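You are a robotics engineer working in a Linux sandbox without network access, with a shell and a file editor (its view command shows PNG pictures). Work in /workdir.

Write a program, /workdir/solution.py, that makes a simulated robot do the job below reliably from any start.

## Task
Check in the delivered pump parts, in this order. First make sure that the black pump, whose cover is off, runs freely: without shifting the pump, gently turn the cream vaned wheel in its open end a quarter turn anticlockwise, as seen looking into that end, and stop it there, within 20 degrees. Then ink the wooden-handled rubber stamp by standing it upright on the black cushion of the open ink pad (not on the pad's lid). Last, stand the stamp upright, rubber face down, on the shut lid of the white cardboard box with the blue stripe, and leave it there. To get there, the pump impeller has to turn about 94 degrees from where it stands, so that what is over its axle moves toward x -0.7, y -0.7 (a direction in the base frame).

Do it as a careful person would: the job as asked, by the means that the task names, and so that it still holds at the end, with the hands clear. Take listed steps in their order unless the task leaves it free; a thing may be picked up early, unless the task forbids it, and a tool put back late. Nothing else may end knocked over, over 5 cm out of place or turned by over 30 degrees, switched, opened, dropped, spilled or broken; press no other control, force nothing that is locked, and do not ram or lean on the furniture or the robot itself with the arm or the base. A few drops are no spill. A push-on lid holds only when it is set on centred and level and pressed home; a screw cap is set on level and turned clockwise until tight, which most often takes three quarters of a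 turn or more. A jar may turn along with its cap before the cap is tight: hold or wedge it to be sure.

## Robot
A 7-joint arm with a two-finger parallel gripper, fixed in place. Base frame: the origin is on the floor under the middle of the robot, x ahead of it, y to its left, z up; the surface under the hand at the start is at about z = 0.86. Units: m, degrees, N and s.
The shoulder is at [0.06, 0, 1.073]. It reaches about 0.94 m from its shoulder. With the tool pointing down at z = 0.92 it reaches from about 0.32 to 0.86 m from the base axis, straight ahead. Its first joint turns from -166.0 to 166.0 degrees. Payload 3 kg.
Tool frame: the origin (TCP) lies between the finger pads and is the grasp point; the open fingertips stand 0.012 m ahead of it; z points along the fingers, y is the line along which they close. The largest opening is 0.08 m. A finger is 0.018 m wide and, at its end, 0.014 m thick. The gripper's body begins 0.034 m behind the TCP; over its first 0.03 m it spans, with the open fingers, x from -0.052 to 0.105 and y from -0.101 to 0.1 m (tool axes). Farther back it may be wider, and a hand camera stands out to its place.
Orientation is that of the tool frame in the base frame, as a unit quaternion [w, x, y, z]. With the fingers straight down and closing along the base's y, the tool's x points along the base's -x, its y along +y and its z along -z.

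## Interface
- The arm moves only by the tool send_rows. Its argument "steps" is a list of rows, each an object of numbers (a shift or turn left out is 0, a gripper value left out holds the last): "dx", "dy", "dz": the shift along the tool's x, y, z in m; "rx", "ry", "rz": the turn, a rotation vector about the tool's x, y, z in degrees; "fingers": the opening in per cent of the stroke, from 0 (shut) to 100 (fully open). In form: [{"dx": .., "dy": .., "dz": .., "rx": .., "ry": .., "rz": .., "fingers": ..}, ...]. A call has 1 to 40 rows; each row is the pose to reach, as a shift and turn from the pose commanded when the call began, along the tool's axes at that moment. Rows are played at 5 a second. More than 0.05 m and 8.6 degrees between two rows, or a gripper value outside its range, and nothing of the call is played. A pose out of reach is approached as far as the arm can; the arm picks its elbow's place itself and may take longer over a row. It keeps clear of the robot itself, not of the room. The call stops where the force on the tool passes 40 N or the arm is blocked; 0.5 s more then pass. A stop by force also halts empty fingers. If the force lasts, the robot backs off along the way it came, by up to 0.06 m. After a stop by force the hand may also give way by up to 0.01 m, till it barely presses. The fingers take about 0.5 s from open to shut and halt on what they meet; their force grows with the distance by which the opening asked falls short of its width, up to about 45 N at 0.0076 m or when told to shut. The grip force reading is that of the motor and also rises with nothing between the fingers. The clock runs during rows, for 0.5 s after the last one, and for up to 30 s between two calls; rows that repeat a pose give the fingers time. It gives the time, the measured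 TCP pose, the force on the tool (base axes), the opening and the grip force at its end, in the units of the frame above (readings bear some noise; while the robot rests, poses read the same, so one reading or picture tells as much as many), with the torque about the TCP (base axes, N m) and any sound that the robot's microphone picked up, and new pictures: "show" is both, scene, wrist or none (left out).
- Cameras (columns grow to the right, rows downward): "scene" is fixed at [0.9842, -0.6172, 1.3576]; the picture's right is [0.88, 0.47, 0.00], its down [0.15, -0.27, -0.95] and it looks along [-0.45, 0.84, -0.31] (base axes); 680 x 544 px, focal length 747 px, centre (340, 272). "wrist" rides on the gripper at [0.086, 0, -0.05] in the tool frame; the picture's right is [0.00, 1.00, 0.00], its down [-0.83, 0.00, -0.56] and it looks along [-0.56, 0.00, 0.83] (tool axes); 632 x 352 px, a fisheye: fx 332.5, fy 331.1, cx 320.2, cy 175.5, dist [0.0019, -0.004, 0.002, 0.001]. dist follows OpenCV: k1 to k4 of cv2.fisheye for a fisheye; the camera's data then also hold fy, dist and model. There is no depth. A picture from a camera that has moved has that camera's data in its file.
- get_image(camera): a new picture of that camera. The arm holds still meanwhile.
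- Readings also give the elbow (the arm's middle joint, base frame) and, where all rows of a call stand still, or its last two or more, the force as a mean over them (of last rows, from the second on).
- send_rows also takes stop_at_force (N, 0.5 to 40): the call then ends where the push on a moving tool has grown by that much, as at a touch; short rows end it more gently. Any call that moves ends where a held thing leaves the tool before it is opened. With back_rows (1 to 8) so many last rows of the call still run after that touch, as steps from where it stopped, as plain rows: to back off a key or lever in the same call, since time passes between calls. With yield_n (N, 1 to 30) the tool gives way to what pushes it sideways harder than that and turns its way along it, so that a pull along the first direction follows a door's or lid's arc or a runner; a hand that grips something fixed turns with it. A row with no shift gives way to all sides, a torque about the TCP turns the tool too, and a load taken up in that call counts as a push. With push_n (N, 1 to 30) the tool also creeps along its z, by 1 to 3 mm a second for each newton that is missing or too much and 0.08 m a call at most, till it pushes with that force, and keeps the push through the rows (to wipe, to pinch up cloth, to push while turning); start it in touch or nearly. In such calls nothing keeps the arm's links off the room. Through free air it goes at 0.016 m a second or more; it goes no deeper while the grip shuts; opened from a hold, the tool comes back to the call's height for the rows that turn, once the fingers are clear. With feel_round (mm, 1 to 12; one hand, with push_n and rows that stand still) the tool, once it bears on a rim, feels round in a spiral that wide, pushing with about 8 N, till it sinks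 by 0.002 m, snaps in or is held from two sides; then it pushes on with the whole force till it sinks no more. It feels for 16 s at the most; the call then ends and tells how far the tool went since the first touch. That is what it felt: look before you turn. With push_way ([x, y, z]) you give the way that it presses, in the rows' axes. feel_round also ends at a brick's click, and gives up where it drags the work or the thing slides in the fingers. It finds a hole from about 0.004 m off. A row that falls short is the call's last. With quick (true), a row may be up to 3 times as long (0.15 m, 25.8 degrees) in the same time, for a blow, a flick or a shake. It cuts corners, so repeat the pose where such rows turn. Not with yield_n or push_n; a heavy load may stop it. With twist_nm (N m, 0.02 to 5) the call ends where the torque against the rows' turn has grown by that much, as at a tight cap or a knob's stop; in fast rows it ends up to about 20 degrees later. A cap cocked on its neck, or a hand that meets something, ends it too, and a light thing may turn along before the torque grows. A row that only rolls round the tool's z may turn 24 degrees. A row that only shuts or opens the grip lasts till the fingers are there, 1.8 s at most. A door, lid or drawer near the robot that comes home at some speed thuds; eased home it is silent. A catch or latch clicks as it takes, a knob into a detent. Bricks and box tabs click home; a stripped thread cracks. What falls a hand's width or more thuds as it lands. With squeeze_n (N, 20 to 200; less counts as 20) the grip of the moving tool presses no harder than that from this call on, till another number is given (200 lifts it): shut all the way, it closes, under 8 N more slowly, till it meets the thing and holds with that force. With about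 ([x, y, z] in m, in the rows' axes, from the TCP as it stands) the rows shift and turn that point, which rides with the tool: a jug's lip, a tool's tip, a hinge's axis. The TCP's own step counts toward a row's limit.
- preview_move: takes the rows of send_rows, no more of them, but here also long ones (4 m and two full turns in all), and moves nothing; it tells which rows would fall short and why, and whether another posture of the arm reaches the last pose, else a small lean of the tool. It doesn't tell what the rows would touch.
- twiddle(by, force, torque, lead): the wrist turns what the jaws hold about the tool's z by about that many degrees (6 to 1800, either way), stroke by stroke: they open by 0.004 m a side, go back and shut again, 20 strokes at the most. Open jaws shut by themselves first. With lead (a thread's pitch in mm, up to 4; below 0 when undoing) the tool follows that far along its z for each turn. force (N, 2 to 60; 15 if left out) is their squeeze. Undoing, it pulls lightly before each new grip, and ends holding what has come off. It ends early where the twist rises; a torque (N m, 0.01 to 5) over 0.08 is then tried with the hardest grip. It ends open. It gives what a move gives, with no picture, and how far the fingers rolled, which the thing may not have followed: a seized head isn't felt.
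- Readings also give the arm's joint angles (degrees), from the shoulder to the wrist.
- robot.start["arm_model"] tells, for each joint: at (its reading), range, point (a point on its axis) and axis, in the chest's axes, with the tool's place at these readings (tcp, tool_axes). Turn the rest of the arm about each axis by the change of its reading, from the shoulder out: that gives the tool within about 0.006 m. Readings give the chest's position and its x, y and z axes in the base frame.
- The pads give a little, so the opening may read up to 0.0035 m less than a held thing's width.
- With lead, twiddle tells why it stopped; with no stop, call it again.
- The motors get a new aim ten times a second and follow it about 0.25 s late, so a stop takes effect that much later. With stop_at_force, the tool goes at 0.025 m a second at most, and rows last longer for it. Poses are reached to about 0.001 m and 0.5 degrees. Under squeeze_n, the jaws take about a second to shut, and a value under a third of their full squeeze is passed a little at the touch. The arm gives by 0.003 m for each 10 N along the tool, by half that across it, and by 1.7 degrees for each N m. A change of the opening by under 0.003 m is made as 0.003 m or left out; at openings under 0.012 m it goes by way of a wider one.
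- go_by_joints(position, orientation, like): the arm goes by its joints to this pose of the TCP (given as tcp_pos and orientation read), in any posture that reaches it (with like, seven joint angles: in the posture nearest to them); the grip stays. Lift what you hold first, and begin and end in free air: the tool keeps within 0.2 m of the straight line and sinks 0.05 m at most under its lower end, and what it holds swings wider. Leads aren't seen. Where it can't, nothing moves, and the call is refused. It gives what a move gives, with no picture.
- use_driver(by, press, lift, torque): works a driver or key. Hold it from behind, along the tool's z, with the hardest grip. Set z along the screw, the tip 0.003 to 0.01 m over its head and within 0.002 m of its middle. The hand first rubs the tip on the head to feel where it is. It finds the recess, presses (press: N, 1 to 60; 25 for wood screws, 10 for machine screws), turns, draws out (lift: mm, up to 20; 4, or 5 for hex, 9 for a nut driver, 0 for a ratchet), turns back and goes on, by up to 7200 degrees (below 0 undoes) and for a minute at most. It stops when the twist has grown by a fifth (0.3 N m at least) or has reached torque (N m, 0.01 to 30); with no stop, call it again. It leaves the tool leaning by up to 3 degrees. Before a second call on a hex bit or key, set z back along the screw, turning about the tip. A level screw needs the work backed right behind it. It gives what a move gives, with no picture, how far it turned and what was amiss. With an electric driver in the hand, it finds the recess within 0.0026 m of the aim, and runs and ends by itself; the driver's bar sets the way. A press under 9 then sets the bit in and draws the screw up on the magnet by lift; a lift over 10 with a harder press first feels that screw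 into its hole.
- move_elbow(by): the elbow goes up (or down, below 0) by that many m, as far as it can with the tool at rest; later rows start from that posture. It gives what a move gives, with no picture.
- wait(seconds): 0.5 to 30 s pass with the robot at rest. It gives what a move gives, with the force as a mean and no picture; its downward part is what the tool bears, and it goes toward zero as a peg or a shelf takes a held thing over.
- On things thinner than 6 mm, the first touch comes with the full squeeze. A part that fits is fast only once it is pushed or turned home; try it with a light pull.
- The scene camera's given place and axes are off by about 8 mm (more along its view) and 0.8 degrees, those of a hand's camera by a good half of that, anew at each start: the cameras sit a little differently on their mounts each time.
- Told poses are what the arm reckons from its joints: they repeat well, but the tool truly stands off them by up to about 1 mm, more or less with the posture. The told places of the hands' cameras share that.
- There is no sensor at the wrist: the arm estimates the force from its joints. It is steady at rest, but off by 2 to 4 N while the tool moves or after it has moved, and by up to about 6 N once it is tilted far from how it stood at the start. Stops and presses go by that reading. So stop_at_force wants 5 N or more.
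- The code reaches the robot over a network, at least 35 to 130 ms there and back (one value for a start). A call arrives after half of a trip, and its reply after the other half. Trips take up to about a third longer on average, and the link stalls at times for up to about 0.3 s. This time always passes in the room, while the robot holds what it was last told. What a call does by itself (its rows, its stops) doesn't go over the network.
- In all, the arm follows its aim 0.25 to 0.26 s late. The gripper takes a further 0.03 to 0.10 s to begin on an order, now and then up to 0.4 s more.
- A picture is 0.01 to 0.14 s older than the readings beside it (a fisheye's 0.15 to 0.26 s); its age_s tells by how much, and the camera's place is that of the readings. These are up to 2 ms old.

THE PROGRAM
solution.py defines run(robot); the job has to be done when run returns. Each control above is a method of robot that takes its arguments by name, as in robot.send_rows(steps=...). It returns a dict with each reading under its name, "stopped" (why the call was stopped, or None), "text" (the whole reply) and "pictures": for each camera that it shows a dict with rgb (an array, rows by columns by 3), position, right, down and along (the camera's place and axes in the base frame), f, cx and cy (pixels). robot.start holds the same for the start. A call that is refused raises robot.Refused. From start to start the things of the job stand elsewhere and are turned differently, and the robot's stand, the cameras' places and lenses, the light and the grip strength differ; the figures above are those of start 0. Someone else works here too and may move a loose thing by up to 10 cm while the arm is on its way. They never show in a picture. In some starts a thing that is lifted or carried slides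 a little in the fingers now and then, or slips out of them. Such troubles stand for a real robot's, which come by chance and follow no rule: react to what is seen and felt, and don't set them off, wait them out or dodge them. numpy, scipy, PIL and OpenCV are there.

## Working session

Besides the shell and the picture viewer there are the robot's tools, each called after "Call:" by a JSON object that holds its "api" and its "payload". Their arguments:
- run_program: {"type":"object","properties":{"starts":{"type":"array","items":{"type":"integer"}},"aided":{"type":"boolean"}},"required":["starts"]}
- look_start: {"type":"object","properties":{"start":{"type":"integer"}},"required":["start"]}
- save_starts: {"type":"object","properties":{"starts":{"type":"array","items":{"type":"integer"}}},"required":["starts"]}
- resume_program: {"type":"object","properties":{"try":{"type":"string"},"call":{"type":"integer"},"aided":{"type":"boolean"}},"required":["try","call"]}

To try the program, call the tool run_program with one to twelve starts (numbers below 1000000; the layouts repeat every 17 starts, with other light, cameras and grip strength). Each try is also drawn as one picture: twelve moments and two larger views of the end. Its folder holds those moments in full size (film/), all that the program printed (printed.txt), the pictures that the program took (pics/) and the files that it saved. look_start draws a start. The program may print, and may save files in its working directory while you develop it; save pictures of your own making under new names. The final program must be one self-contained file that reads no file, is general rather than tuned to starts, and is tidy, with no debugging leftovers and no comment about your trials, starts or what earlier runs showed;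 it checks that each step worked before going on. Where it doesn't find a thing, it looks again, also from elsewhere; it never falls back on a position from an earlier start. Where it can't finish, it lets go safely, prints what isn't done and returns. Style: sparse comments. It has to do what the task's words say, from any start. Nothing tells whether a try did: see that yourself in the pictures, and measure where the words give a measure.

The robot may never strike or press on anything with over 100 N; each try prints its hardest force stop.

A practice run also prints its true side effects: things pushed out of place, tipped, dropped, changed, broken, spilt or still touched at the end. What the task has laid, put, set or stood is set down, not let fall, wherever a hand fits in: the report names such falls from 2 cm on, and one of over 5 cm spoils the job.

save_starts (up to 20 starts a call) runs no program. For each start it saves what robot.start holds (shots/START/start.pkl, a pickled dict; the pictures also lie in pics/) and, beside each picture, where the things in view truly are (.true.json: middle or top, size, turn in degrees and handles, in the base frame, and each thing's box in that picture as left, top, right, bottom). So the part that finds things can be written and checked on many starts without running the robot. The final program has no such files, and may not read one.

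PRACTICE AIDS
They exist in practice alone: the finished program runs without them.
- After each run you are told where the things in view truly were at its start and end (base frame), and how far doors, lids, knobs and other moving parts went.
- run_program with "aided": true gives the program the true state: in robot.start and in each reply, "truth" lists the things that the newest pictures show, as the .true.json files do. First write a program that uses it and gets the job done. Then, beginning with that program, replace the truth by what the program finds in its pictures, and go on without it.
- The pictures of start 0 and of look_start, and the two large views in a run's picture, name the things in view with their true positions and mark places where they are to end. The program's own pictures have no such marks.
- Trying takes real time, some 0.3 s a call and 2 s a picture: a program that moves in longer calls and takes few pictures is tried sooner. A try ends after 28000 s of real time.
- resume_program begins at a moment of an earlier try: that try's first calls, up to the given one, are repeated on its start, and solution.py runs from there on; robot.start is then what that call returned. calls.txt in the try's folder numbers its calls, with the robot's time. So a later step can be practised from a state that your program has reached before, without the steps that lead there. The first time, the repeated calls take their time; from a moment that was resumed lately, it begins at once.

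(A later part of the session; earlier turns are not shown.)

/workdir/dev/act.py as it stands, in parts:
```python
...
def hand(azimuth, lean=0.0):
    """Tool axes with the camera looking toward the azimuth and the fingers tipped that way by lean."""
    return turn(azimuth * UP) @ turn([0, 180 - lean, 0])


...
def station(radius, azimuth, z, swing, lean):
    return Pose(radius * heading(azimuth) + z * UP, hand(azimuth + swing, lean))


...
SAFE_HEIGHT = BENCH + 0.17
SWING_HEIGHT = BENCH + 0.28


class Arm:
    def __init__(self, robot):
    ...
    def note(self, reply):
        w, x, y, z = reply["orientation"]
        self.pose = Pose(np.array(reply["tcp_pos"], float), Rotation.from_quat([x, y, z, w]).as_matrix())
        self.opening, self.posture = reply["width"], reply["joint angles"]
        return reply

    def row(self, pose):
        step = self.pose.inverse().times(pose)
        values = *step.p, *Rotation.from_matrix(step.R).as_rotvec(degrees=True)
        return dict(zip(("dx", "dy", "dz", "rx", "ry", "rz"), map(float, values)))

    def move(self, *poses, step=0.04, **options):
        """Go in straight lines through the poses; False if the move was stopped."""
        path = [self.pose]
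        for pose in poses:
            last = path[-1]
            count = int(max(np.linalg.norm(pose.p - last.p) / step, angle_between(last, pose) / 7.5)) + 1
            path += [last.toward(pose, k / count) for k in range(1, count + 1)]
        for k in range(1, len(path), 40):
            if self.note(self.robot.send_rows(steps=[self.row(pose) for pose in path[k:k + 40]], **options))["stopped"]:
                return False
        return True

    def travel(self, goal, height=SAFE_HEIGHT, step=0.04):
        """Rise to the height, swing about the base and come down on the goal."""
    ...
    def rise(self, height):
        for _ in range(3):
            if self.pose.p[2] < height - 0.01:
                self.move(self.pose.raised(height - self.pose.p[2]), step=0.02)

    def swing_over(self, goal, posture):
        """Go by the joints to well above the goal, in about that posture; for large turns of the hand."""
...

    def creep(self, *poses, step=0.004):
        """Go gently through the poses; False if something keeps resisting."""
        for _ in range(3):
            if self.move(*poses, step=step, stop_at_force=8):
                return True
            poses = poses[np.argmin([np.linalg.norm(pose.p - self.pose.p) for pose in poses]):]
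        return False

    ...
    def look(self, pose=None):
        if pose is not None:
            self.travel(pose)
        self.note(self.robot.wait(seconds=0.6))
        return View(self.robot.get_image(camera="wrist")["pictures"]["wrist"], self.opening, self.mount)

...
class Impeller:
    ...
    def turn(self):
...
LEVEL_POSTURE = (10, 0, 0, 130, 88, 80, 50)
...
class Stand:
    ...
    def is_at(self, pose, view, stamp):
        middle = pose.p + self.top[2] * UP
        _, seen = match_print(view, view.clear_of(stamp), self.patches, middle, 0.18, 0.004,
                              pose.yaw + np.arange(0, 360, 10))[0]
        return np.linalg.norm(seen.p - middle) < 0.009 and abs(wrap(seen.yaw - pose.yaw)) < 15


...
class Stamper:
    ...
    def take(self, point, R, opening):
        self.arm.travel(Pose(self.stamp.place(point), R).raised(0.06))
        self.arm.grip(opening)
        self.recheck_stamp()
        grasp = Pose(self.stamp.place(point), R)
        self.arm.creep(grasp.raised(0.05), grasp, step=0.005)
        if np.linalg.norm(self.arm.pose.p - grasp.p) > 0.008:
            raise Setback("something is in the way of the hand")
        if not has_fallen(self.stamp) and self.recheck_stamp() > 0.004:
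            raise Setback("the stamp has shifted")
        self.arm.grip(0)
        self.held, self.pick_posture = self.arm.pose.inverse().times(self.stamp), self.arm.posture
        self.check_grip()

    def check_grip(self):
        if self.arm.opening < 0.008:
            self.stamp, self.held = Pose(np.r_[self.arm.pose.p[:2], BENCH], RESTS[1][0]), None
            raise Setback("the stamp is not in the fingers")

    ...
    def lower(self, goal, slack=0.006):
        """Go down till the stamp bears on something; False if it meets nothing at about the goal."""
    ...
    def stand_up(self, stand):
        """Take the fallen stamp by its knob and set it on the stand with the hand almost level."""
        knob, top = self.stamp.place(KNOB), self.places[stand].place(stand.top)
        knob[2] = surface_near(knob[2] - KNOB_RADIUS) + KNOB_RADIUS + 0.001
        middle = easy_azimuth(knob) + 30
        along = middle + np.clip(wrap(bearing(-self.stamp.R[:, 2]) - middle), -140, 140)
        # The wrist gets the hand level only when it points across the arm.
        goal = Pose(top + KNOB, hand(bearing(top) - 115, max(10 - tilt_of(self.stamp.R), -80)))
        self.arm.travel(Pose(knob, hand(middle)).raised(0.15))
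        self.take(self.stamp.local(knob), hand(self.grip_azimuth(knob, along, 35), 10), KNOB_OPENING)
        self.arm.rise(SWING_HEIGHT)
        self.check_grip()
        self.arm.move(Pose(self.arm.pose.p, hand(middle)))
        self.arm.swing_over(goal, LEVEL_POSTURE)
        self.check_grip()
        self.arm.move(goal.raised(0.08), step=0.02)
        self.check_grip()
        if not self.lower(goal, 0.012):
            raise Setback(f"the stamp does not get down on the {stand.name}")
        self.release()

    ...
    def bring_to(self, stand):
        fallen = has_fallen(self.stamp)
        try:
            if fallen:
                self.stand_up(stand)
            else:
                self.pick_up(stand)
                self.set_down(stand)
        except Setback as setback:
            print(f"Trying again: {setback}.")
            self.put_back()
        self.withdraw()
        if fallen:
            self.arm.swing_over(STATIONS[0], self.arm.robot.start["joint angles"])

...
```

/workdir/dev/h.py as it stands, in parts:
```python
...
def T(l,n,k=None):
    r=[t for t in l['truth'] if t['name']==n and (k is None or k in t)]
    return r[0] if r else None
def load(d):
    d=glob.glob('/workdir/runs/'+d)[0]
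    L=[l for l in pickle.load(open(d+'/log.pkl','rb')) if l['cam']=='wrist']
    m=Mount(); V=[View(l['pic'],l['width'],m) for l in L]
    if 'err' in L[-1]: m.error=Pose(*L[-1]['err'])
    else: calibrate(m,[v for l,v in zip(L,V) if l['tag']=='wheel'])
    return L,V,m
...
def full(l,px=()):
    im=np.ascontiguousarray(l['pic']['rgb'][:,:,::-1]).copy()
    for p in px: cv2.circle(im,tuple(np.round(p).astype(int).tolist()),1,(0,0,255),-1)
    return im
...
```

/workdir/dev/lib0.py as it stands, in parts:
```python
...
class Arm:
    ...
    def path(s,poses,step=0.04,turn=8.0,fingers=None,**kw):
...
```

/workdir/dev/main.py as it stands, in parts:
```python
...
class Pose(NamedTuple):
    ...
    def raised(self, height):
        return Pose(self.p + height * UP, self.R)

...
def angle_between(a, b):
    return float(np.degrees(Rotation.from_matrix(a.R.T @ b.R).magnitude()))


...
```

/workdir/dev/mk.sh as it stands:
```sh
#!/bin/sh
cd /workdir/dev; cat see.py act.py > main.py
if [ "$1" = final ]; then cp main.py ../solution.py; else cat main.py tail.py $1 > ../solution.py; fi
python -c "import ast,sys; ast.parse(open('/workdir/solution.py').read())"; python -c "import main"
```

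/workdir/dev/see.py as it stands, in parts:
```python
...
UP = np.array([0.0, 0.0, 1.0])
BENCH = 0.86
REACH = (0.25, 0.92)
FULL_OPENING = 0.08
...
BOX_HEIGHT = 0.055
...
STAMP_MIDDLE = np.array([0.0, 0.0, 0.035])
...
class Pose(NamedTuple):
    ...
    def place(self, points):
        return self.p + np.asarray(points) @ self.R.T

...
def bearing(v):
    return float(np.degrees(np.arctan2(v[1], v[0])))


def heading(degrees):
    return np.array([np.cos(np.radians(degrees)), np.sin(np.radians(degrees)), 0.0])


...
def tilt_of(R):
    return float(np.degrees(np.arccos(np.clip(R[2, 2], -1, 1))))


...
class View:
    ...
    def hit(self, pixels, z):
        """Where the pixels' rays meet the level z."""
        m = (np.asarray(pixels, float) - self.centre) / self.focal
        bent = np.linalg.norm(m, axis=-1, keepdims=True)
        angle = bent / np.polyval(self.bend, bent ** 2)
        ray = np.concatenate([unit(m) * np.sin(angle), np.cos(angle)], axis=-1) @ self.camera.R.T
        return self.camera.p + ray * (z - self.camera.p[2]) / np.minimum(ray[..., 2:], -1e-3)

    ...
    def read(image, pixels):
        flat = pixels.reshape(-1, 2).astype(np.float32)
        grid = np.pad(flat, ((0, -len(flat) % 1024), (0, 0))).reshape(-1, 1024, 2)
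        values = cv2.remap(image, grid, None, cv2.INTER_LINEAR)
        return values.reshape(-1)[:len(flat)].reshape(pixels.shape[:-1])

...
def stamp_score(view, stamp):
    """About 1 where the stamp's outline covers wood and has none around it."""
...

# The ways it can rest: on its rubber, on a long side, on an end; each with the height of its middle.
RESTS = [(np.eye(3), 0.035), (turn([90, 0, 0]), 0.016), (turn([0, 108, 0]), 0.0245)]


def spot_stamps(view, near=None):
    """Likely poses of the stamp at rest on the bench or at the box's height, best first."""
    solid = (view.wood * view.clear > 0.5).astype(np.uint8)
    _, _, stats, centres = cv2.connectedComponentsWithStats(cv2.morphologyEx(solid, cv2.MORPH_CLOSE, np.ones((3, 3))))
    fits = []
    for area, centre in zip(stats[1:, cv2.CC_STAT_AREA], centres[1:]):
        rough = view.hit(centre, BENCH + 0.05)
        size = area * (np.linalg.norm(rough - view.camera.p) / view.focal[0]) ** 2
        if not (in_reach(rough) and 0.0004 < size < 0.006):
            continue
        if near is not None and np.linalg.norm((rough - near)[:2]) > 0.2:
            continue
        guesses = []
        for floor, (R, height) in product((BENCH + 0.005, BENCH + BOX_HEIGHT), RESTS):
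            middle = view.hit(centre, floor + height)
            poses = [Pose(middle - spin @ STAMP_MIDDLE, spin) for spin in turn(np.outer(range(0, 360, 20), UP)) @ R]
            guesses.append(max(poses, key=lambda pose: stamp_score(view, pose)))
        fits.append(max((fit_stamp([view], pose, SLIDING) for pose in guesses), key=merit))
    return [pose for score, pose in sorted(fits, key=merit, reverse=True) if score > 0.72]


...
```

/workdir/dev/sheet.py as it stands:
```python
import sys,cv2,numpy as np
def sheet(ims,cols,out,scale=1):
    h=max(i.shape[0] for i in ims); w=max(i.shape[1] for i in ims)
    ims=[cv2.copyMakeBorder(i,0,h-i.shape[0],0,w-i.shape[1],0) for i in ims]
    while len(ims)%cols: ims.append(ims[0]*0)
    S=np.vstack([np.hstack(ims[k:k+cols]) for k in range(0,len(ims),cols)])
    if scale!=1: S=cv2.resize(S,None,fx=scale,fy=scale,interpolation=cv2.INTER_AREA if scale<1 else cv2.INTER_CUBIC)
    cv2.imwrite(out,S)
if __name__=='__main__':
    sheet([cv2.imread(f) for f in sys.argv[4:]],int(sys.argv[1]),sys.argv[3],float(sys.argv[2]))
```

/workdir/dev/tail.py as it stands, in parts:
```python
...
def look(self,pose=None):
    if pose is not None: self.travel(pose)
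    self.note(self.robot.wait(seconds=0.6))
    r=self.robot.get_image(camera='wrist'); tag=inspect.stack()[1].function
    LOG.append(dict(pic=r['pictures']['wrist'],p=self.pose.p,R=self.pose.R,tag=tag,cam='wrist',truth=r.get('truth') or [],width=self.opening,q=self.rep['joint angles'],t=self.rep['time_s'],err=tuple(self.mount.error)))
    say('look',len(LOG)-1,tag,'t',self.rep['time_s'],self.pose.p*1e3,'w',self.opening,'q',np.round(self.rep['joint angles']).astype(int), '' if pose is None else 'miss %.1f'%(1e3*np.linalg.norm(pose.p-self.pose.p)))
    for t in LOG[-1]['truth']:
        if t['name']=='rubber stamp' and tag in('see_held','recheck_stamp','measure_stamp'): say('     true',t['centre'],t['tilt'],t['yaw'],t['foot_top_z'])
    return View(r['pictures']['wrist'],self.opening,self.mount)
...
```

```bash
cd /workdir/runs; for s in 15 5; do echo "== $s"; awk '/DROPPED/{n++} n>=(FILENAME~/start5/?2:1)' 018_start$s/notes.txt | cut -c1-130 | grep -v "^ *true" | head -42; done; echo == 9; grep -E "grip 0 |STOP|DROPPED|swing|release" 018_start9/notes.txt | cut -c1-170
```

```text
== 15
DROPPED [0.4 0.4 1. ]
look 10 see_held t 60.8 [ 404.   360.2 1032.5] w 0.0 q [ 36 -13  10 146  21  28 -41] 
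   grip 0.08 0.0799 [ 393.6  336.9 1097.4]
look 11 measure_stamp t 68.3 [ 366.5  371.7 1060.5] w 0.0799 q [ 40  -7  18 128 -21  67 -62] miss 0.6
look 12 <genexpr> t 73.2 [ 368.   258.8 1270.2] w 0.0799 q [ 25 -30  11 119   5  87   0] miss 0.9
look 13 measure_stamp t 80.5 [ 772.4  290.3 1099.9] w 0.0799 q [20 54  5 31 -4 95  6] miss 88.6
look 14 measure_stamp t 83.3 [ 770.7  287.6 1098. ] w 0.0799 q [21 57  4 25 -4 98  3] miss 51.5
look 15 <genexpr> t 88.8 [ 393.8  274.9 1179.6] w 0.0799 q [ 24 -27   9 131  16  71 -67] miss 0.8
look 16 <genexpr> t 92.6 [ 224.4  389.6 1269.6] w 0.0799 q [ 23 -32  32 115  16  89  -8] miss 0.7
look 17 measure_stamp t 99.4 [ 773.2  244.8 1079.5] w 0.0799 q [ 16  49  20  46 -36  93 -74] miss 1.8
look 18 measure_stamp t 104.0 [ 806.2  162.3 1115.3] w 0.0799 q [ 15  55  -7  27   3  98 -91] miss 2.2
     fit 0.69 [812.9 173.1 895.4] tilt 31.3 yaw 90 foot 862.1
     fit 0.69 [811.1 176.7 897.9] tilt 26.6 yaw -128 foot 863.1
look 19 <genexpr> t 110.8 [ 445.4   79.2 1270.8] w 0.0799 q [ 16 -30  -3 120  -1  88   3] miss 2.6
look 20 measure_stamp t 117.0 [ 752.5  164.2 1069.8] w 0.0799 q [15 30 -2 76  1 74  6] miss 1.5
look 21 measure_stamp t 121.7 [ 785.6  155.6 1068.9] w 0.0799 q [  8  39   7  62  -4  79 -54] miss 0.4
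     fit 0.65 [799.9 176.7 896.4] tilt 3.0 yaw -130 foot 857.4
     fit 0.69 [806.7 173.3 889.1] tilt 12.5 yaw 5 foot 851.0
look 22 <genexpr> t 127.3 [ 450.1  315.1 1199.3] w 0.0799 q [ 24 -11  14 112   3  79  32] miss 0.9
look 23 <genexpr> t 132.1 [ 255.1  254.1 1219.7] w 0.0799 q [ 37 -38  10 130   6  96   0] miss 0.8
look 24 measure_stamp t 139.0 [ 204.2  729.1 1099.7] w 0.0799 q [ 79  58  23  26 -40 107 -63] miss 90.6
look 25 measure_stamp t 145.4 [ 771.   239.6 1080.1] w 0.0799 q [ 22  46   4  49 -25  90 -77] miss 1.3
look 26 measure_stamp t 149.2 [ 804.7  162.1 1114.7] w 0.0799 q [ 11  59   8  19 -10 102 -89] miss 3.0
     fit 0.70 [812.2 171.7 897.5] tilt 26.4 yaw -78 foot 862.6
     fit 0.65 [820.1 173.9 901.6] tilt 10.0 yaw 46 foot 863.2
look 27 <genexpr> t 153.2 [ 784.8  175.8 1126.6] w 0.0799 q [ 14  65   8   6 -11 109 -89] miss 328.8
look 28 measure_stamp t 159.0 [ 791.5  153.6 1119.9] w 0.0799 q [ 11  66   6   6  -6 109   6] miss 1.5
look 29 measure_stamp t 161.8 [ 791.6  153.8 1120.7] w 0.0799 q [ 11  66  13   6 -12 109   3] miss 16.2
     fit 0.81 [782.5 169.  960. ] tilt 7.7 yaw 46 foot 921.4
     fit 0.81 [781.6 168.9 962. ] tilt 8.1 yaw -134 foot 923.4
look 30 <genexpr> t 165.6 [ 787.4  161.8 1122.8] w 0.0799 q [ 12  65  13   6 -13 109   2] miss 566.7
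look 31 measure_stamp t 168.5 [ 786.2  162.8 1122.8] w 0.0799 q [ 12  66  20   6 -19 110   2] miss 25.5
look 32 measure_stamp t 171.6 [ 785.7  160.8 1123.2] w 0.0799 q [ 10  65  31   7 -30 110  -8] miss 15.6
     fit 0.76 [784.9 167.5 954.6] tilt 8.7 yaw -133 foot 916.1
     fit 0.77 [784.4 167.9 955.9] tilt 8.6 yaw -132 foot 917.3
look 33 <genexpr> t 175.3 [ 781.9  169.6 1125.3] w 0.0799 q [ 11  66  36   6 -35 111  -7] miss 879.1
look 34 measure_stamp t 178.2 [ 781.1  169.1 1124.9] w 0.0799 q [ 11  66  42   6 -41 111  -6] miss 20.7
look 35 measure_stamp t 181.3 [ 782.6  164.5 1125.1] w 0.0799 q [  9  67  61   6 -59 112 -16] miss 21.2
     fit 0.77 [786.3 165.9 953.4] tilt 9.6 yaw -132 foot 915.0
     fit 0.76 [784.8 164.7 956.8] tilt 10.0 yaw -133 foot 918.4
look 36 <genexpr> t 185.1 [ 781.9  162.4 1125.9] w 0.0799 q [  9  67  65   6 -63 112 -16] miss 569.8
look 37 measure_stamp t 188.0 [ 781.1  162.7 1125.9] w 0.0799 q [  9  67  70   6 -68 112 -13] miss 19.1
== 5
DROPPED [0.6 0.4 1. ]
look 39 see_held t 287.3 [ 576.8  404.8 1033.4] w 0.0 q [ 32  18  12 102 -30  57  10] 
   grip 0.08 0.0799 [ 554.2  417.8 1098.5]
look 40 measure_stamp t 294.9 [ 544.6  420.8 1059.7] w 0.0799 q [ 29  21  21  93 -30  76 -64] miss 0.6
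look 41 <genexpr> t 299.8 [ 367.8  258.8 1270.8] w 0.0799 q [ 23 -30  13 118   6  88  -1] miss 1.3
look 42 measure_stamp t 306.8 [ 763.8  236.2 1128.6] w 0.0799 q [ 22  55   6  26 -22 105 -62] miss 140.6
look 43 measure_stamp t 310.4 [ 768.5  229.  1127.1] w 0.0799 q [ 21  55   6  25 -21 104 -64] miss 151.6
     fit 0.79 [874.2 148.8 966.6] tilt 13.0 yaw -134 foot 928.6
     fit 0.79 [877.5 149.3 960.7] tilt 11.3 yaw 46 foot 922.5
look 44 <genexpr> t 317.7 [ 393.7  274.6 1179.7] w 0.0799 q [ 17 -28  15 131  19  72 -70] miss 0.9
look 45 <genexpr> t 322.1 [ 225.   389.7 1270. ] w 0.0799 q [ 14 -35  37 115  21  91 -13] miss 0.0
look 46 measure_stamp t 329.6 [ 770.8  289.  1108.9] w 0.0799 q [ 14  58  29  26 -25  98  10] miss 177.8
look 47 <genexpr> t 335.2 [ 442.6   79.4 1269.3] w 0.0799 q [-22 -35  24 120  14  90 -12] miss 1.5
look 48 measure_stamp t 341.0 [ 782.5  168.3 1128.3] w 0.0799 q [ 11  56  26  25 -39 107 -58] miss 121.2
look 49 measure_stamp t 344.2 [ 784.3  167.9 1127.6] w 0.0799 q [ 11  56  25  26 -38 106 -59] miss 114.0
     fit 0.82 [877.3 131.7 967.2] tilt 11.9 yaw 47 foot 929.0
     fit 0.80 [882.3 133.5 956.8] tilt 8.7 yaw -134 foot 918.2
look 50 <genexpr> t 350.7 [ 450.1  314.3 1200.7] w 0.0799 q [  0 -14  35 112   8  80  27] miss 1.4
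look 51 measure_stamp t 357.7 [ 743.4  262.3 1119.9] w 0.0799 q [ 18  56  28  26 -38 109 -41] miss 164.5
look 52 <genexpr> t 363.9 [ 254.4  254.4 1219.2] w 0.0799 q [  5 -46  31 129  19 100 -17] miss 0.8
look 53 measure_stamp t 371.1 [ 759.2  248.3 1107.1] w 0.0799 q [ 18  58  28  26 -42 107 -63] miss 140.8
look 54 <genexpr> t 376.1 [ 501.7  289.6 1250.3] w 0.0799 q [-12  -6  51  98 -17  89 -81] miss 0.8
look 55 <genexpr> t 381.4 [ 333.   475.2 1250.6] w 0.0799 q [  3   0  65  93 -22  92 -76] miss 0.7
look 56 <genexpr> t 388.4 [ -39.6  448.5 1269.8] w 0.0799 q [ 91 -20  10 111   3  85   5] miss 0.5
look 57 <genexpr> t 396.9 [ 389.6 -225.5 1271.6] w 0.0799 q [ 30 -45 -40 117 -29  97  24] miss 1.7
look 58 measure_stamp t 403.5 [ 804.3   55.2 1123.3] w 0.0799 q [ 15  57 -21  25   0 103 -68] miss 168.0
look 59 measure_stamp t 406.6 [ 805.7   55.9 1120.9] w 0.0799 q [ 15  56 -21  27   0 102 -68] miss 130.4
     fit 0.76 [906.5 130.4 902.5] tilt 5.8 yaw -4 foot 863.7
     fit 0.76 [904.8 128.3 906.1] tilt 6.5 yaw 173 foot 867.3
== 9
   grip 0 0.026 [477.8 406.5 908. ]
   grip 0 0.0 [ 484.8  365.9 1032.7]
DROPPED [0.5 0.4 1. ]
   grip 0 0.0294 [368.3 442.2 876.3]
  t 129.8 STOP stopped in row 5: the held thing left the tool; the commande [367.9 442.3 967.2] [-0.4, -0.9, 0.7] 0.0
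swing [ 368.1  258.3 1139.8] [ 90. -41. -40. 137. -27.  75.  28.] 138.0 0.0798
   grip 0 0.0324 [357.5 472.2 876.5]
  t 173.8 STOP stopped in row 10: the held thing left the tool; the command [ 357.1  471.7 1061.7] [-0.8, 0.4, -0.7] 0.0
swing [ 369.   258.  1139.7] [ 90. -41. -40. 137. -27.  75.  28.] 180.9 0.0798
   grip 0 0.0299 [472.4 345.9 876.2]
swing [ 517.4  173.9 1139.8] [  5. -13.  -6. 140.  82.  77.  55.] 238.6 0.0299
  t 247.1 STOP stopped in row 11: the force on the tool changed by as much  [517.6 174.1 936. ] [0.5, -0.4, -1.2] 0.0299
look 32 release t 248.3 [517.1 173.  936.1] w 0.0299 q [  5  13  -6 141  90  77  28] 
release [517.1 173.  936.1] [  5.  13.  -6. 141.  90.  77.  28.] [([0.517, 0.174, 0.914], 1)]
swing [ 368.5  258.  1140. ] [ 90. -41. -40. 137. -27.  75.  29.] 258.7 0.08
   grip 0 0.026 [516.7 173.5 921.8]
  t 294.5 STOP stopped in row 6: the force on the tool changed by as much a [517.3 175.1 922.3] [-0.6, -0.2, 0.1] 0.0258
look 39 release t 295.7 [517.3 175.1 922.2] w 0.0258 q [117 -30 -97 137 -41  45 -27] 
release [517.3 175.1 922.2] [117. -30. -97. 137. -41.  45. -27.] [([0.517, 0.176, 0.914], 1)]
   grip 0 0.026 [517.1 175.7 922.2]
   grip 0 0.0 [ 519.   233.  1033.5]
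DROPPED [0.5 0.2 1. ]
   grip 0 0.0294 [526.2 370.6 876.5]
swing [ 530.8  521.6 1140.2] [ 12.  22.  26. 100.  82.  66.  62.] 415.5 0.0294
  t 422.9 STOP stopped in row 9: the force on the tool changed by as much a [530.4 521.7 981.2] [1.3, -0.8, -1.4] 0.0294
look 56 release t 424.0 [530.5 521.7 981.2] w 0.0294 q [ 14  36  25 102  83  63  46] 
release [530.5 521.7 981.2] [ 14.  36.  25. 102.  83.  63.  46.] [([0.525, 0.52, 0.961], 16)]
swing [ 368.7  257.5 1139.9] [ 90. -41. -40. 137. -27.  75.  28.] 434.2 0.08
```

```bash
cd /workdir/dev && cat > u1.py <<'E'
from h import *
ims=[]
for d,ks in (('018_start15',(11,12)),('018_start5',(40,54))):
    L,V,m=load(d)
    for k in ks:
        t=T(L[k],'rubber stamp'); print(d,k,t and (t['centre'],t['tilt'],t['yaw']))
        ims.append(full(L[k])); ims.append(cv2.cvtColor((V[k].wood*255).astype(np.uint8),cv2.COLOR_GRAY2BGR))
sheet(ims,2,'/workdir/v/a.png')
E
python u1.py
```

```text
018_start15 11 ([0.401, 0.514, 0.876], 89, -19.0)
018_start15 12 ([0.401, 0.514, 0.876], 89, -19.0)
018_start5 40 ([0.673, 0.31, 0.876], 89, -115.0)
018_start5 54 ([0.673, 0.31, 0.876], 89, -115.0)
```

View /workdir/v/a.png

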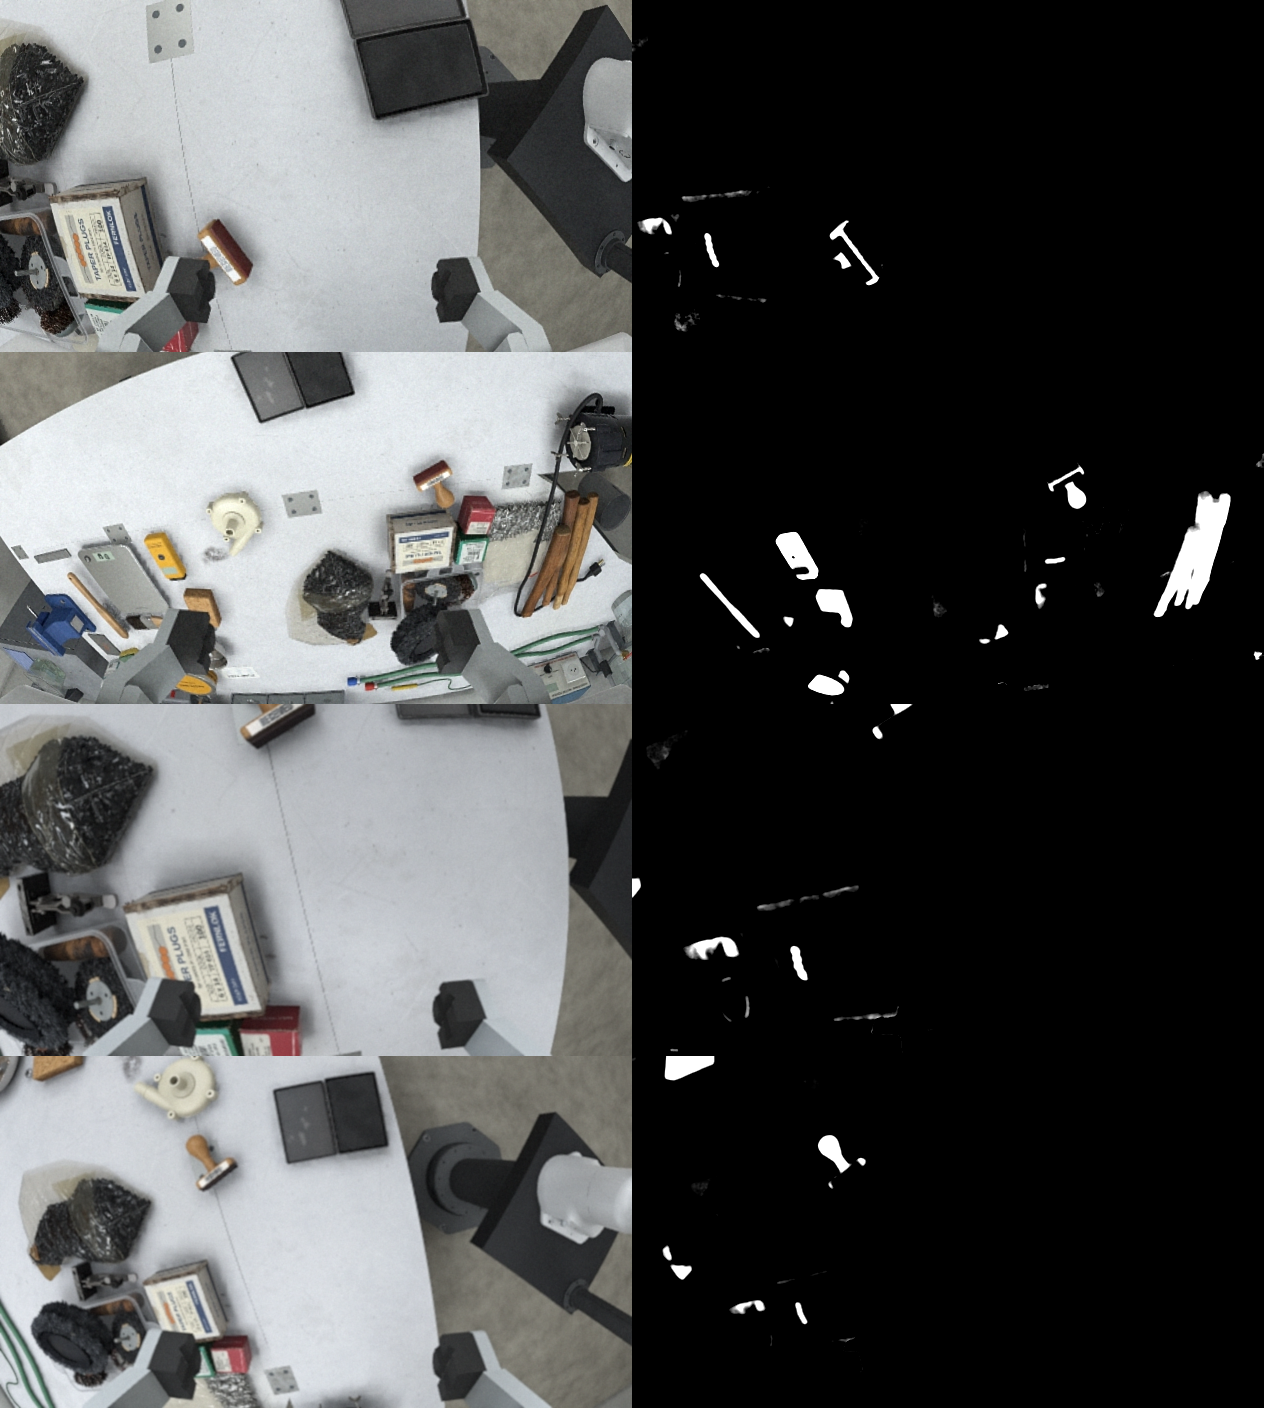

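```bash
cd /workdir/dev && python - <<'E'
def edit(fn,pairs):
    s=open(fn).read()
    for a,b in pairs:
        assert s.count(a)==1,(a,s.count(a))
        s=s.replace(a,b)
    open(fn,'w').write(s)
edit('see.py',[
('''# The ways it can rest: on its rubber, on a long side, on an end; each with the height of its middle.
RESTS = [(np.eye(3), 0.035), (turn([90, 0, 0]), 0.016), (turn([0, 108, 0]), 0.0245)]
''','''# The ways it can rest, each with the middle of the wood that shows and the height of that point.
ON_SIDE, ON_END = turn([90, 0, 0]), turn([0, 108, 0])
RESTS = [(np.eye(3), STAMP_MIDDLE, 0.035), (ON_SIDE, STAMP_MIDDLE, 0.016), (ON_SIDE, 0.053 * UP, 0.016),
         (ON_END, STAMP_MIDDLE, 0.0245)]
'''),
('''        for floor, (R, height) in product((BENCH + 0.005, BENCH + BOX_HEIGHT), RESTS):
            middle = view.hit(centre, floor + height)
            poses = [Pose(middle - spin @ STAMP_MIDDLE, spin) for spin in turn(np.outer(range(0, 360, 20), UP)) @ R]
''','''        for floor, (R, point, height) in product((BENCH + 0.005, BENCH + BOX_HEIGHT), RESTS):
            middle = view.hit(centre, floor + height)
            poses = [Pose(middle - spin @ point, spin) for spin in turn(np.outer(range(0, 360, 20), UP)) @ R]
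'''),
('REACH = (0.25, 0.92)','REACH = (0.25, 0.88)'),
])
edit('act.py',[
('RESTS[1][0]','ON_SIDE'),
('''SWING_HEIGHT = BENCH + 0.28
''','''SWING_HEIGHT = BENCH + 0.28
LOOK_RADIUS = 0.77  # farther out, the elbow locks straight
HOME_POSTURE = (25, -30, 10, 130, 5, 80, 0)
'''),
('''        if pose is not None:
            self.travel(pose)
        self.note(self.robot.wait(seconds=0.6))
''','''        if pose is not None:
            self.go_near(pose)
        self.note(self.robot.wait(seconds=0.6))
'''),
('''    def creep(self''','''    def go_near(self, pose):
        excess = max(np.linalg.norm(pose.p[:2]) - LOOK_RADIUS, 0)
        goal = Pose(pose.p - excess * heading(bearing(pose.p)), pose.R)
        self.travel(goal)
        if np.linalg.norm(self.pose.p - goal.p) > 0.1:
            self.swing_over(goal, HOME_POSTURE)
            self.travel(goal)

    def creep(self'''),
('self.arm.robot.start["joint angles"]','HOME_POSTURE'),
])
edit('tail.py',[('if pose is not None: self.travel(pose)','if pose is not None: self.go_near(pose)')])
E
./mk.sh drop.py; cat > u2.py <<'E'
from h import *
for d,ks in (('018_start15',(11,12,15,16)),('018_start5',(40,41,44,45,54,55))):
    L,V,m=load(d)
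    for k in ks:
        t0=time.time()
        r=spot_stamps(V[k])
        print(d,k,[(np.round(s.place([0,0,0.039]),3).tolist(),round(tilt_of(s.R)),round(stamp_score(V[k],s),2)) for s in r],'%.1fs'%(time.time()-t0))
E
python u2.py
python - <<'E'
import json,glob,numpy as np
R={}
for f in glob.glob('/workdir/shots/*/pics/*scene*.true.json'):
    d=json.load(open(f))
    d=d if isinstance(d,list) else d.get('things',d)
    for t in d:
        if t['name'] in('rubber stamp','ink pad','taper plug box lid','pump impeller'):
            p=t.get('centre') or t.get('top'); R.setdefault(t['name'],[]).append(np.hypot(*p[:2]))
for k,v in R.items(): print(k,len(v),round(min(v),3),round(max(v),3))
E
```

```text
018_start15 11 [] 2.0s
018_start15 12 [([0.396, 0.505, 0.881], 90, 0.78), ([0.788, 0.179, 0.881], 90, 0.76)] 3.5s
018_start15 15 [([0.399, 0.502, 0.881], 90, 0.75)] 1.1s
018_start15 16 [([0.394, 0.507, 0.881], 90, 0.79), ([0.784, 0.184, 0.881], 90, 0.75)] 2.9s
018_start5 40 [] 0.0s
018_start5 41 [([0.665, 0.305, 0.881], 90, 0.83)] 1.6s
018_start5 44 [([0.669, 0.306, 0.881], 90, 0.88)] 1.0s
018_start5 45 [([0.665, 0.306, 0.881], 90, 0.81)] 0.8s
018_start5 54 [([0.673, 0.308, 0.881], 90, 0.9)] 1.3s
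018_start5 55 [] 0.0s
pump impeller 37 0.554 0.666
rubber stamp 37 0.576 0.774
ink pad 65 0.432 0.65
taper plug box lid 37 0.697 0.797
```

Call:
{"api": "run_program", "payload": {"starts": [15,5,12], "aided": true}}

```text
start 15: the program ran to its end; ended at 350 s after 204 calls; force stops 0; side effects: none; picture: runs/019_start15/film.png
truly, at the start (base frame, m): pump impeller middle [0.173, 0.62, 0.918], turned to -3.9 degrees (shut 0.0, open 360.0); rubber stamp middle [0.419, 0.399, 0.899], turned 105.0 degrees; ink pad top [0.358, 0.242, 0.874], turned -126.0 degrees; taper plug box lid middle [0.496, 0.558, 0.914], turned to -0.0 degrees (shut 0.0, open 150.0); small wing nut middle [0.164, 0.577, 0.945], turned 45.0 degrees; small wing nut middle [0.209, 0.622, 0.954], turned 45.0 degrees; water pump middle [0.116, 0.676, 0.912], turned 45.0 degrees; small wing nut middle [0.171, 0.583, 0.881], turned 45.0 degrees; small wing nut middle [0.216, 0.628, 0.89], turned 45.0 degrees
truly, at the end (base frame, m): pump impeller middle [0.173, 0.62, 0.918], turned to -3.9 degrees (shut 0.0, open 360.0); rubber stamp middle [0.512, 0.544, 0.954], turned -8.0 degrees; ink pad top [0.356, 0.238, 0.874], turned -125.0 degrees; taper plug box lid middle [0.496, 0.558, 0.914], turned to -0.0 degrees (shut 0.0, open 150.0); cap screw box lid middle [0.444, 0.636, 0.915], turned to -0.0 degrees (shut 0.0, open 150.0); taper plug box middle [0.494, 0.556, 0.887], turned -46.0 degrees; lock washer box lid middle [0.392, 0.603, 0.903], turned to -0.0 degrees (shut 0.0, open 150.0); cap screw box middle [0.442, 0.635, 0.887], turned -48.0 degrees; lock washer box middle [0.394, 0.604, 0.881], turned -55.0 degrees; clamp arm middle [0.634, 0.602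, 0.894], turned to -0.0 degrees (shut 0.0, open 90.0); rusty cup brush middle [0.499, 0.709, 0.898], turned -155.0 degrees; stripping disc middle [0.566, 0.676, 0.905], turned -46.0 degrees; clamp lever middle [0.629, 0.6, 0.869], turned to -0.0 degrees (shut 0.0, open 40.0); old file handle middle [0.618, 0.653, 0.878], turned -44.0 degrees; toggle clamp middle [0.675, 0.631, 0.882], turned -56.0 degrees; small wing nut middle [0.209, 0.622, 0.954], turned 45.0 degrees
truly, parts that move: pump impeller turns from 0 (shut) to 360 (open) degrees: -3.9 at the start, -3.9 to -3.9 on the way, -3.9 at the end; taper plug box lid turns from 0 (shut) to 150 (open) degrees: -0 at the start, -0 to -0 on the way, -0 at the end; lock washer box lid turns from 0 (shut) to 150 (open) degrees: -0 at the start, -0 to -0 on the way, -0 at the end; cap screw box lid turns from 0 (shut) to 150 (open) degrees: -0 at the start, -0 to -0 on the way, -0 at the end; clamp arm turns from 0 (shut) to 90 (open) degrees: -0 at the start, -0 to -0 on the way, -0 at the end; clamp lever turns from 0 (shut) to 40 (open) degrees: -0 at the start, -0 to -0 on the way, -0 at the end; button slides from 0 (shut) to 2 (open) mm: -0 at the start, -0 to -0 on the way, -0 at the end; parts scale tare button slides from 0 (shut) to 2 (open) mm: -0 at the start, -0 to -0 on the way, -0 at the end
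Trying again: the stamp is not in the fingers.
The stamp stands on the ink pad.
Trying again: the stamp is not in the fingers.
The stamp stands on the box.

start 5: the program ran to its end; ended at 252 s after 142 calls; force stops 0; side effects: none; picture: runs/019_start5/film.png
truly, at the start (base frame, m): pump impeller middle [0.279, 0.584, 0.918], turned to -3.9 degrees (shut 0.0, open 360.0); rubber stamp middle [0.499, 0.287, 0.899], turned -151.0 degrees; ink pad top [0.52, 0.152, 0.874], turned -49.0 degrees; taper plug box lid middle [0.602, 0.522, 0.914], turned to -0.0 degrees (shut 0.0, open 150.0); ink pad middle [0.547, 0.175, 0.868], turned -49.0 degrees; pump head middle [0.77, 0.246, 0.886], turned -45.0 degrees
truly, at the end (base frame, m): pump impeller middle [0.279, 0.584, 0.918], turned to -3.9 degrees (shut 0.0, open 360.0); rubber stamp middle [0.611, 0.516, 0.954], turned -156.0 degrees; ink pad top [0.521, 0.153, 0.874], turned -50.0 degrees; taper plug box lid middle [0.602, 0.522, 0.914], turned to -0.0 degrees (shut 0.0, open 150.0); cap screw box lid middle [0.55, 0.601, 0.915], turned to -0.0 degrees (shut 0.0, open 150.0); taper plug box middle [0.6, 0.521, 0.887], turned -46.0 degrees; lock washer box lid middle [0.498, 0.567, 0.903], turned to -0.0 degrees (shut 0.0, open 150.0); cap screw box middle [0.548, 0.599, 0.887], turned -48.0 degrees; lock washer box middle [0.5, 0.569, 0.881], turned -55.0 degrees; clamp arm middle [0.74, 0.566, 0.894], turned to -0.0 degrees (shut 0.0, open 90.0); rusty cup brush middle [0.605, 0.673, 0.898], turned -155.0 degrees; stripping disc middle [0.672, 0.64, 0.905], turned -46.0 degrees; clamp lever middle [0.735, 0.565, 0.869], turned to -0.0 degrees (shut 0.0, open 40.0);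 old file handle middle [0.724, 0.618, 0.878], turned -44.0 degrees; small wing nut middle [0.316, 0.587, 0.954], turned 45.0 degrees; toggle clamp middle [0.781, 0.596, 0.882], turned -56.0 degrees
truly, parts that move: pump impeller turns from 0 (shut) to 360 (open) degrees: -3.9 at the start, -3.9 to -3.9 on the way, -3.9 at the end; taper plug box lid turns from 0 (shut) to 150 (open) degrees: -0 at the start, -0 to -0 on the way, -0 at the end; lock washer box lid turns from 0 (shut) to 150 (open) degrees: -0 at the start, -0 to -0 on the way, -0 at the end; cap screw box lid turns from 0 (shut) to 150 (open) degrees: -0 at the start, -0 to -0 on the way, -0 at the end; clamp arm turns from 0 (shut) to 90 (open) degrees: -0 at the start, -0 to -0 on the way, -0 at the end; clamp lever turns from 0 (shut) to 40 (open) degrees: -0 at the start, -0 to -0 on the way, -0 at the end; button slides from 0 (shut) to 2 (open) mm: -0 at the start, -0 to -0 on the way, -0 at the end
Trying again: the stamp is not in the fingers.
The stamp stands on the ink pad.
Trying again: the stamp is not in the fingers.
The stamp stands on the box.

start 12: the program ran to its end; ended at 283 s after 166 calls; force stops 0; side effects: stamp tipped; picture: runs/019_start12/film.png
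truly, at the start (base frame, m): pump impeller middle [0.208, 0.584, 0.918], turned to -3.9 degrees (shut 0.0, open 360.0); rubber stamp middle [0.619, 0.338, 0.899], turned 35.0 degrees; ink pad top [0.562, 0.18, 0.874], turned 43.0 degrees; taper plug box lid middle [0.531, 0.523, 0.914], turned to -0.0 degrees (shut 0.0, open 150.0); small wing nut middle [0.199, 0.541, 0.945], turned 45.0 degrees; small wing nut middle [0.245, 0.587, 0.954], turned 45.0 degrees; small wing nut middle [0.206, 0.548, 0.881], turned 45.0 degrees; water pump middle [0.151, 0.641, 0.912], turned 45.0 degrees; small wing nut middle [0.251, 0.593, 0.89], turned 45.0 degrees
truly, at the end (base frame, m): pump impeller middle [0.208, 0.584, 0.918], turned to -3.9 degrees (shut 0.0, open 360.0); rubber stamp middle [0.602, 0.44, 0.876], turned -53.0 degrees; ink pad top [0.562, 0.18, 0.874], turned 43.0 degrees; taper plug box lid middle [0.53, 0.523, 0.914], turned to -0.0 degrees (shut 0.0, open 150.0); clamp arm middle [0.669, 0.567, 0.894], turned to -0.0 degrees (shut 0.0, open 90.0); taper plug box middle [0.529, 0.521, 0.887], turned -46.0 degrees; clamp lever middle [0.664, 0.565, 0.869], turned to -0.0 degrees (shut 0.0, open 40.0); old file handle middle [0.653, 0.618, 0.878], turned -44.0 degrees; toggle clamp middle [0.71, 0.596, 0.882], turned -55.0 degrees; cap screw box lid middle [0.479, 0.601, 0.915], turned to -0.0 degrees (shut 0.0, open 150.0); pellet bag middle [0.792, 0.513, 0.874]; stripping disc middle [0.601, 0.641, 0.905], turned -46.0 degrees; cap screw box middle [0.477, 0.6, 0.887], turned -48.0 degrees; lock washer box lid middle [0.427, 0.567, 0.903], turned to -0.0 degrees (shut 0.0, open 150.0); rusty cup brush middle [0.534, 0.673, 0.898], turned -155.0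 degrees; wool polishing bonnet middle [0.694, 0.71, 0.938], turned -46.0 degrees
truly, parts that move: pump impeller turns from 0 (shut) to 360 (open) degrees: -3.9 at the start, -3.9 to -3.9 on the way, -3.9 at the end; taper plug box lid turns from 0 (shut) to 150 (open) degrees: -0 at the start, -0 to -0 on the way, -0 at the end; lock washer box lid turns from 0 (shut) to 150 (open) degrees: -0 at the start, -0 to -0 on the way, -0 at the end; cap screw box lid turns from 0 (shut) to 150 (open) degrees: -0 at the start, -0 to -0 on the way, -0 at the end; clamp arm turns from 0 (shut) to 90 (open) degrees: -0 at the start, -0 to -0 on the way, -0 at the end; clamp lever turns from 0 (shut) to 40 (open) degrees: -0 at the start, -0 to -0 on the way, -0 at the end; button slides from 0 (shut) to 2 (open) mm: -0 at the start, -0 to -0 on the way, -0 at the end
Trying again: the stamp is not in the fingers.
The stamp stands on the ink pad.
Trying again: the stamp is not in the fingers.
Stopped because row 1 steps farther than a row can; nothing moved. Not done: standing the stamp on the box.
```

```bash
cd /workdir/runs; tail -22 019_start12/notes.txt | cut -c1-150; tail -8 019_start12/calls.txt; ls 019_start12
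```

```text
look 31 see_held t 219.8 [ 544.3  383.2 1032.1] w 0.0 q [ 17   6  22 124  -9  28 -14] 
     true [0.612, 0.438, 0.876] 89 -35.0 [0.859, 0.892]
   grip 0.08 0.0796 [ 523.3  369.5 1097.2]
look 32 measure_stamp t 227.1 [ 511.1  398.6 1060. ] w 0.0796 q [ 24  15  27 103 -29  74 -62] miss 0.8
     true [0.612, 0.438, 0.876] 89 -35.0 [0.859, 0.892]
look 33 measure_stamp t 231.7 [ 616.2  422.9 1047.3] w 0.0796 q [ 15  31  29  82 -18  71 -78] miss 1.4
     true [0.612, 0.438, 0.876] 89 -35.0 [0.859, 0.892]
     fit 0.93 [611.2 438.6 875.6] tilt 90.1 yaw 145 foot 875.7
     fit 0.92 [611.3 438.7 875.5] tilt 90.4 yaw 146 foot 875.8
look 34 <genexpr> t 238.7 [ 515.   487.5 1113.9] w 0.0796 q [ 26  22  25  85  -9  76 -12] miss 0.8
      print 0.88 [529.9 524.2 915. ] -46
   grip 0.044 0.0437 [623.6 458.3 936.1]
look 35 recheck_stamp t 248.3 [623.6 458.3 936.1] w 0.0437 q [  15   53   38   66  -24   79 -142] 
     true [0.612, 0.438, 0.876] 89 -35.0 [0.859, 0.892]
     fit 0.96 [609.4 436.2 875.6] tilt 90.1 yaw 146 foot 875.7
   grip 0 0.0304 [623.5 455.4 879.2]
swing [ 614.6  459.1 1139.7] [ 33.  50.  13.  32.  -4. 106. -33.] 264.6 0.0304
swing [ 606.1  457.  1130.9] [ 34.  54.  12.  25.  -1. 112. -39.] 268.9 0.0304
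  t 278.0 STOP stopped in row 9: the force on the tool changed by as much a [624.1 456.  880.3] [-1.1, -0.2, 3.9] 0.0304
look 36 release t 279.2 [624.  455.6 880.1] w 0.0304 q [  21   52   26   71  -18   69 -145] 
release [624.  455.6 880.1] [  21.   52.   26.   71.  -18.   69. -145.] [([0.602, 0.441, 0.877], 90)]
   grip 0.056 0.0561 [624.4 456.5 880.7]
156 268.9 s send_rows
157 272.6 s send_rows
158 275.8 s send_rows
159 278.0 s send_rows
160 279.2 s wait
161 279.2 s get_image
162 280.6 s send_rows
163 283.2 s send_rows
calls.txt
film
film.png
log.pkl
notes.txt
pics
printed.txt
solution.py
```

```bash
cd /workdir/runs; sed -n 146,158p 019_start12/calls.txt; python - <<'E'
import pickle
L=pickle.load(open('/workdir/runs/019_start12/log.pkl','rb'))
print(L[-2]['R'].round(2))
E
```

```text
146 253.5 s send_rows
147 257.1 s send_rows
148 257.9 s send_rows
149 258.8 s send_rows
150 262.4 s send_rows
151 263.1 s send_rows
152 264.6 s send_rows
153 265.4 s send_rows
154 266.3 s send_rows
155 267.7 s send_rows
156 268.9 s send_rows
157 272.6 s send_rows
158 275.8 s send_rows
[[ 0.97  0.19 -0.18]
 [ 0.19 -0.98 -0.03]
 [-0.18 -0.01 -0.98]]
```

```bash
cd /workdir/dev && cat > ed.py <<'E'
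def edit(fn,pairs):
    s=open(fn).read()
    for a,b in pairs:
        assert s.count(a)==1,(a,s.count(a))
        s=s.replace(a,b)
    open(fn,'w').write(s)
E
python - <<'E'
from ed import edit
edit('act.py',[
('''            if self.note(self.robot.send_rows(steps=[self.row(pose) for pose in path[k:k + 40]], **options))["stopped"]:
                return False
''','''            part = path[k:k + 40]
            reply = self.note(self.robot.send_rows(steps=[self.row(pose) for pose in part], **options))
            if reply["stopped"] or (k + 40 < len(path) and not self.is_at(part[-1], 0.008, 1.0)):
                return False
'''),
('''    def row(self, pose):''','''    def is_at(self, pose, distance, degrees=10.0):
        return np.linalg.norm(self.pose.p - pose.p) < distance and angle_between(self.pose, pose) < degrees

    def row(self, pose):'''),
('''        if np.linalg.norm(self.pose.p - goal.p) > 0.1:
''','''        if not self.is_at(goal, 0.1, 45):
'''),
('''        if np.linalg.norm(self.arm.pose.p - grasp.p) > 0.008:
''','''        if not self.arm.is_at(grasp, 0.008):
'''),
('''        self.arm.rise(SWING_HEIGHT)
        self.check_grip()
        self.arm.move(Pose(self.arm.pose.p, hand(middle)))
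        self.arm.swing_over(goal, LEVEL_POSTURE)
        self.check_grip()
        self.arm.move(goal.raised(0.08), step=0.02)
        self.check_grip()
        if not self.lower(goal, 0.012):
''','''        self.arm.travel(station(0.5, bearing(knob), SWING_HEIGHT, middle - bearing(knob), 0), step=0.02)
        self.check_grip()
        self.arm.swing_over(goal, LEVEL_POSTURE)
        self.check_grip()
        self.arm.move(goal.raised(0.08), step=0.02)
        self.check_grip()
        if not (self.arm.is_at(goal.raised(0.08), 0.008) and self.lower(goal, 0.012)):
'''),
])
E
./mk.sh drop.py
```

```text
(no output)
```

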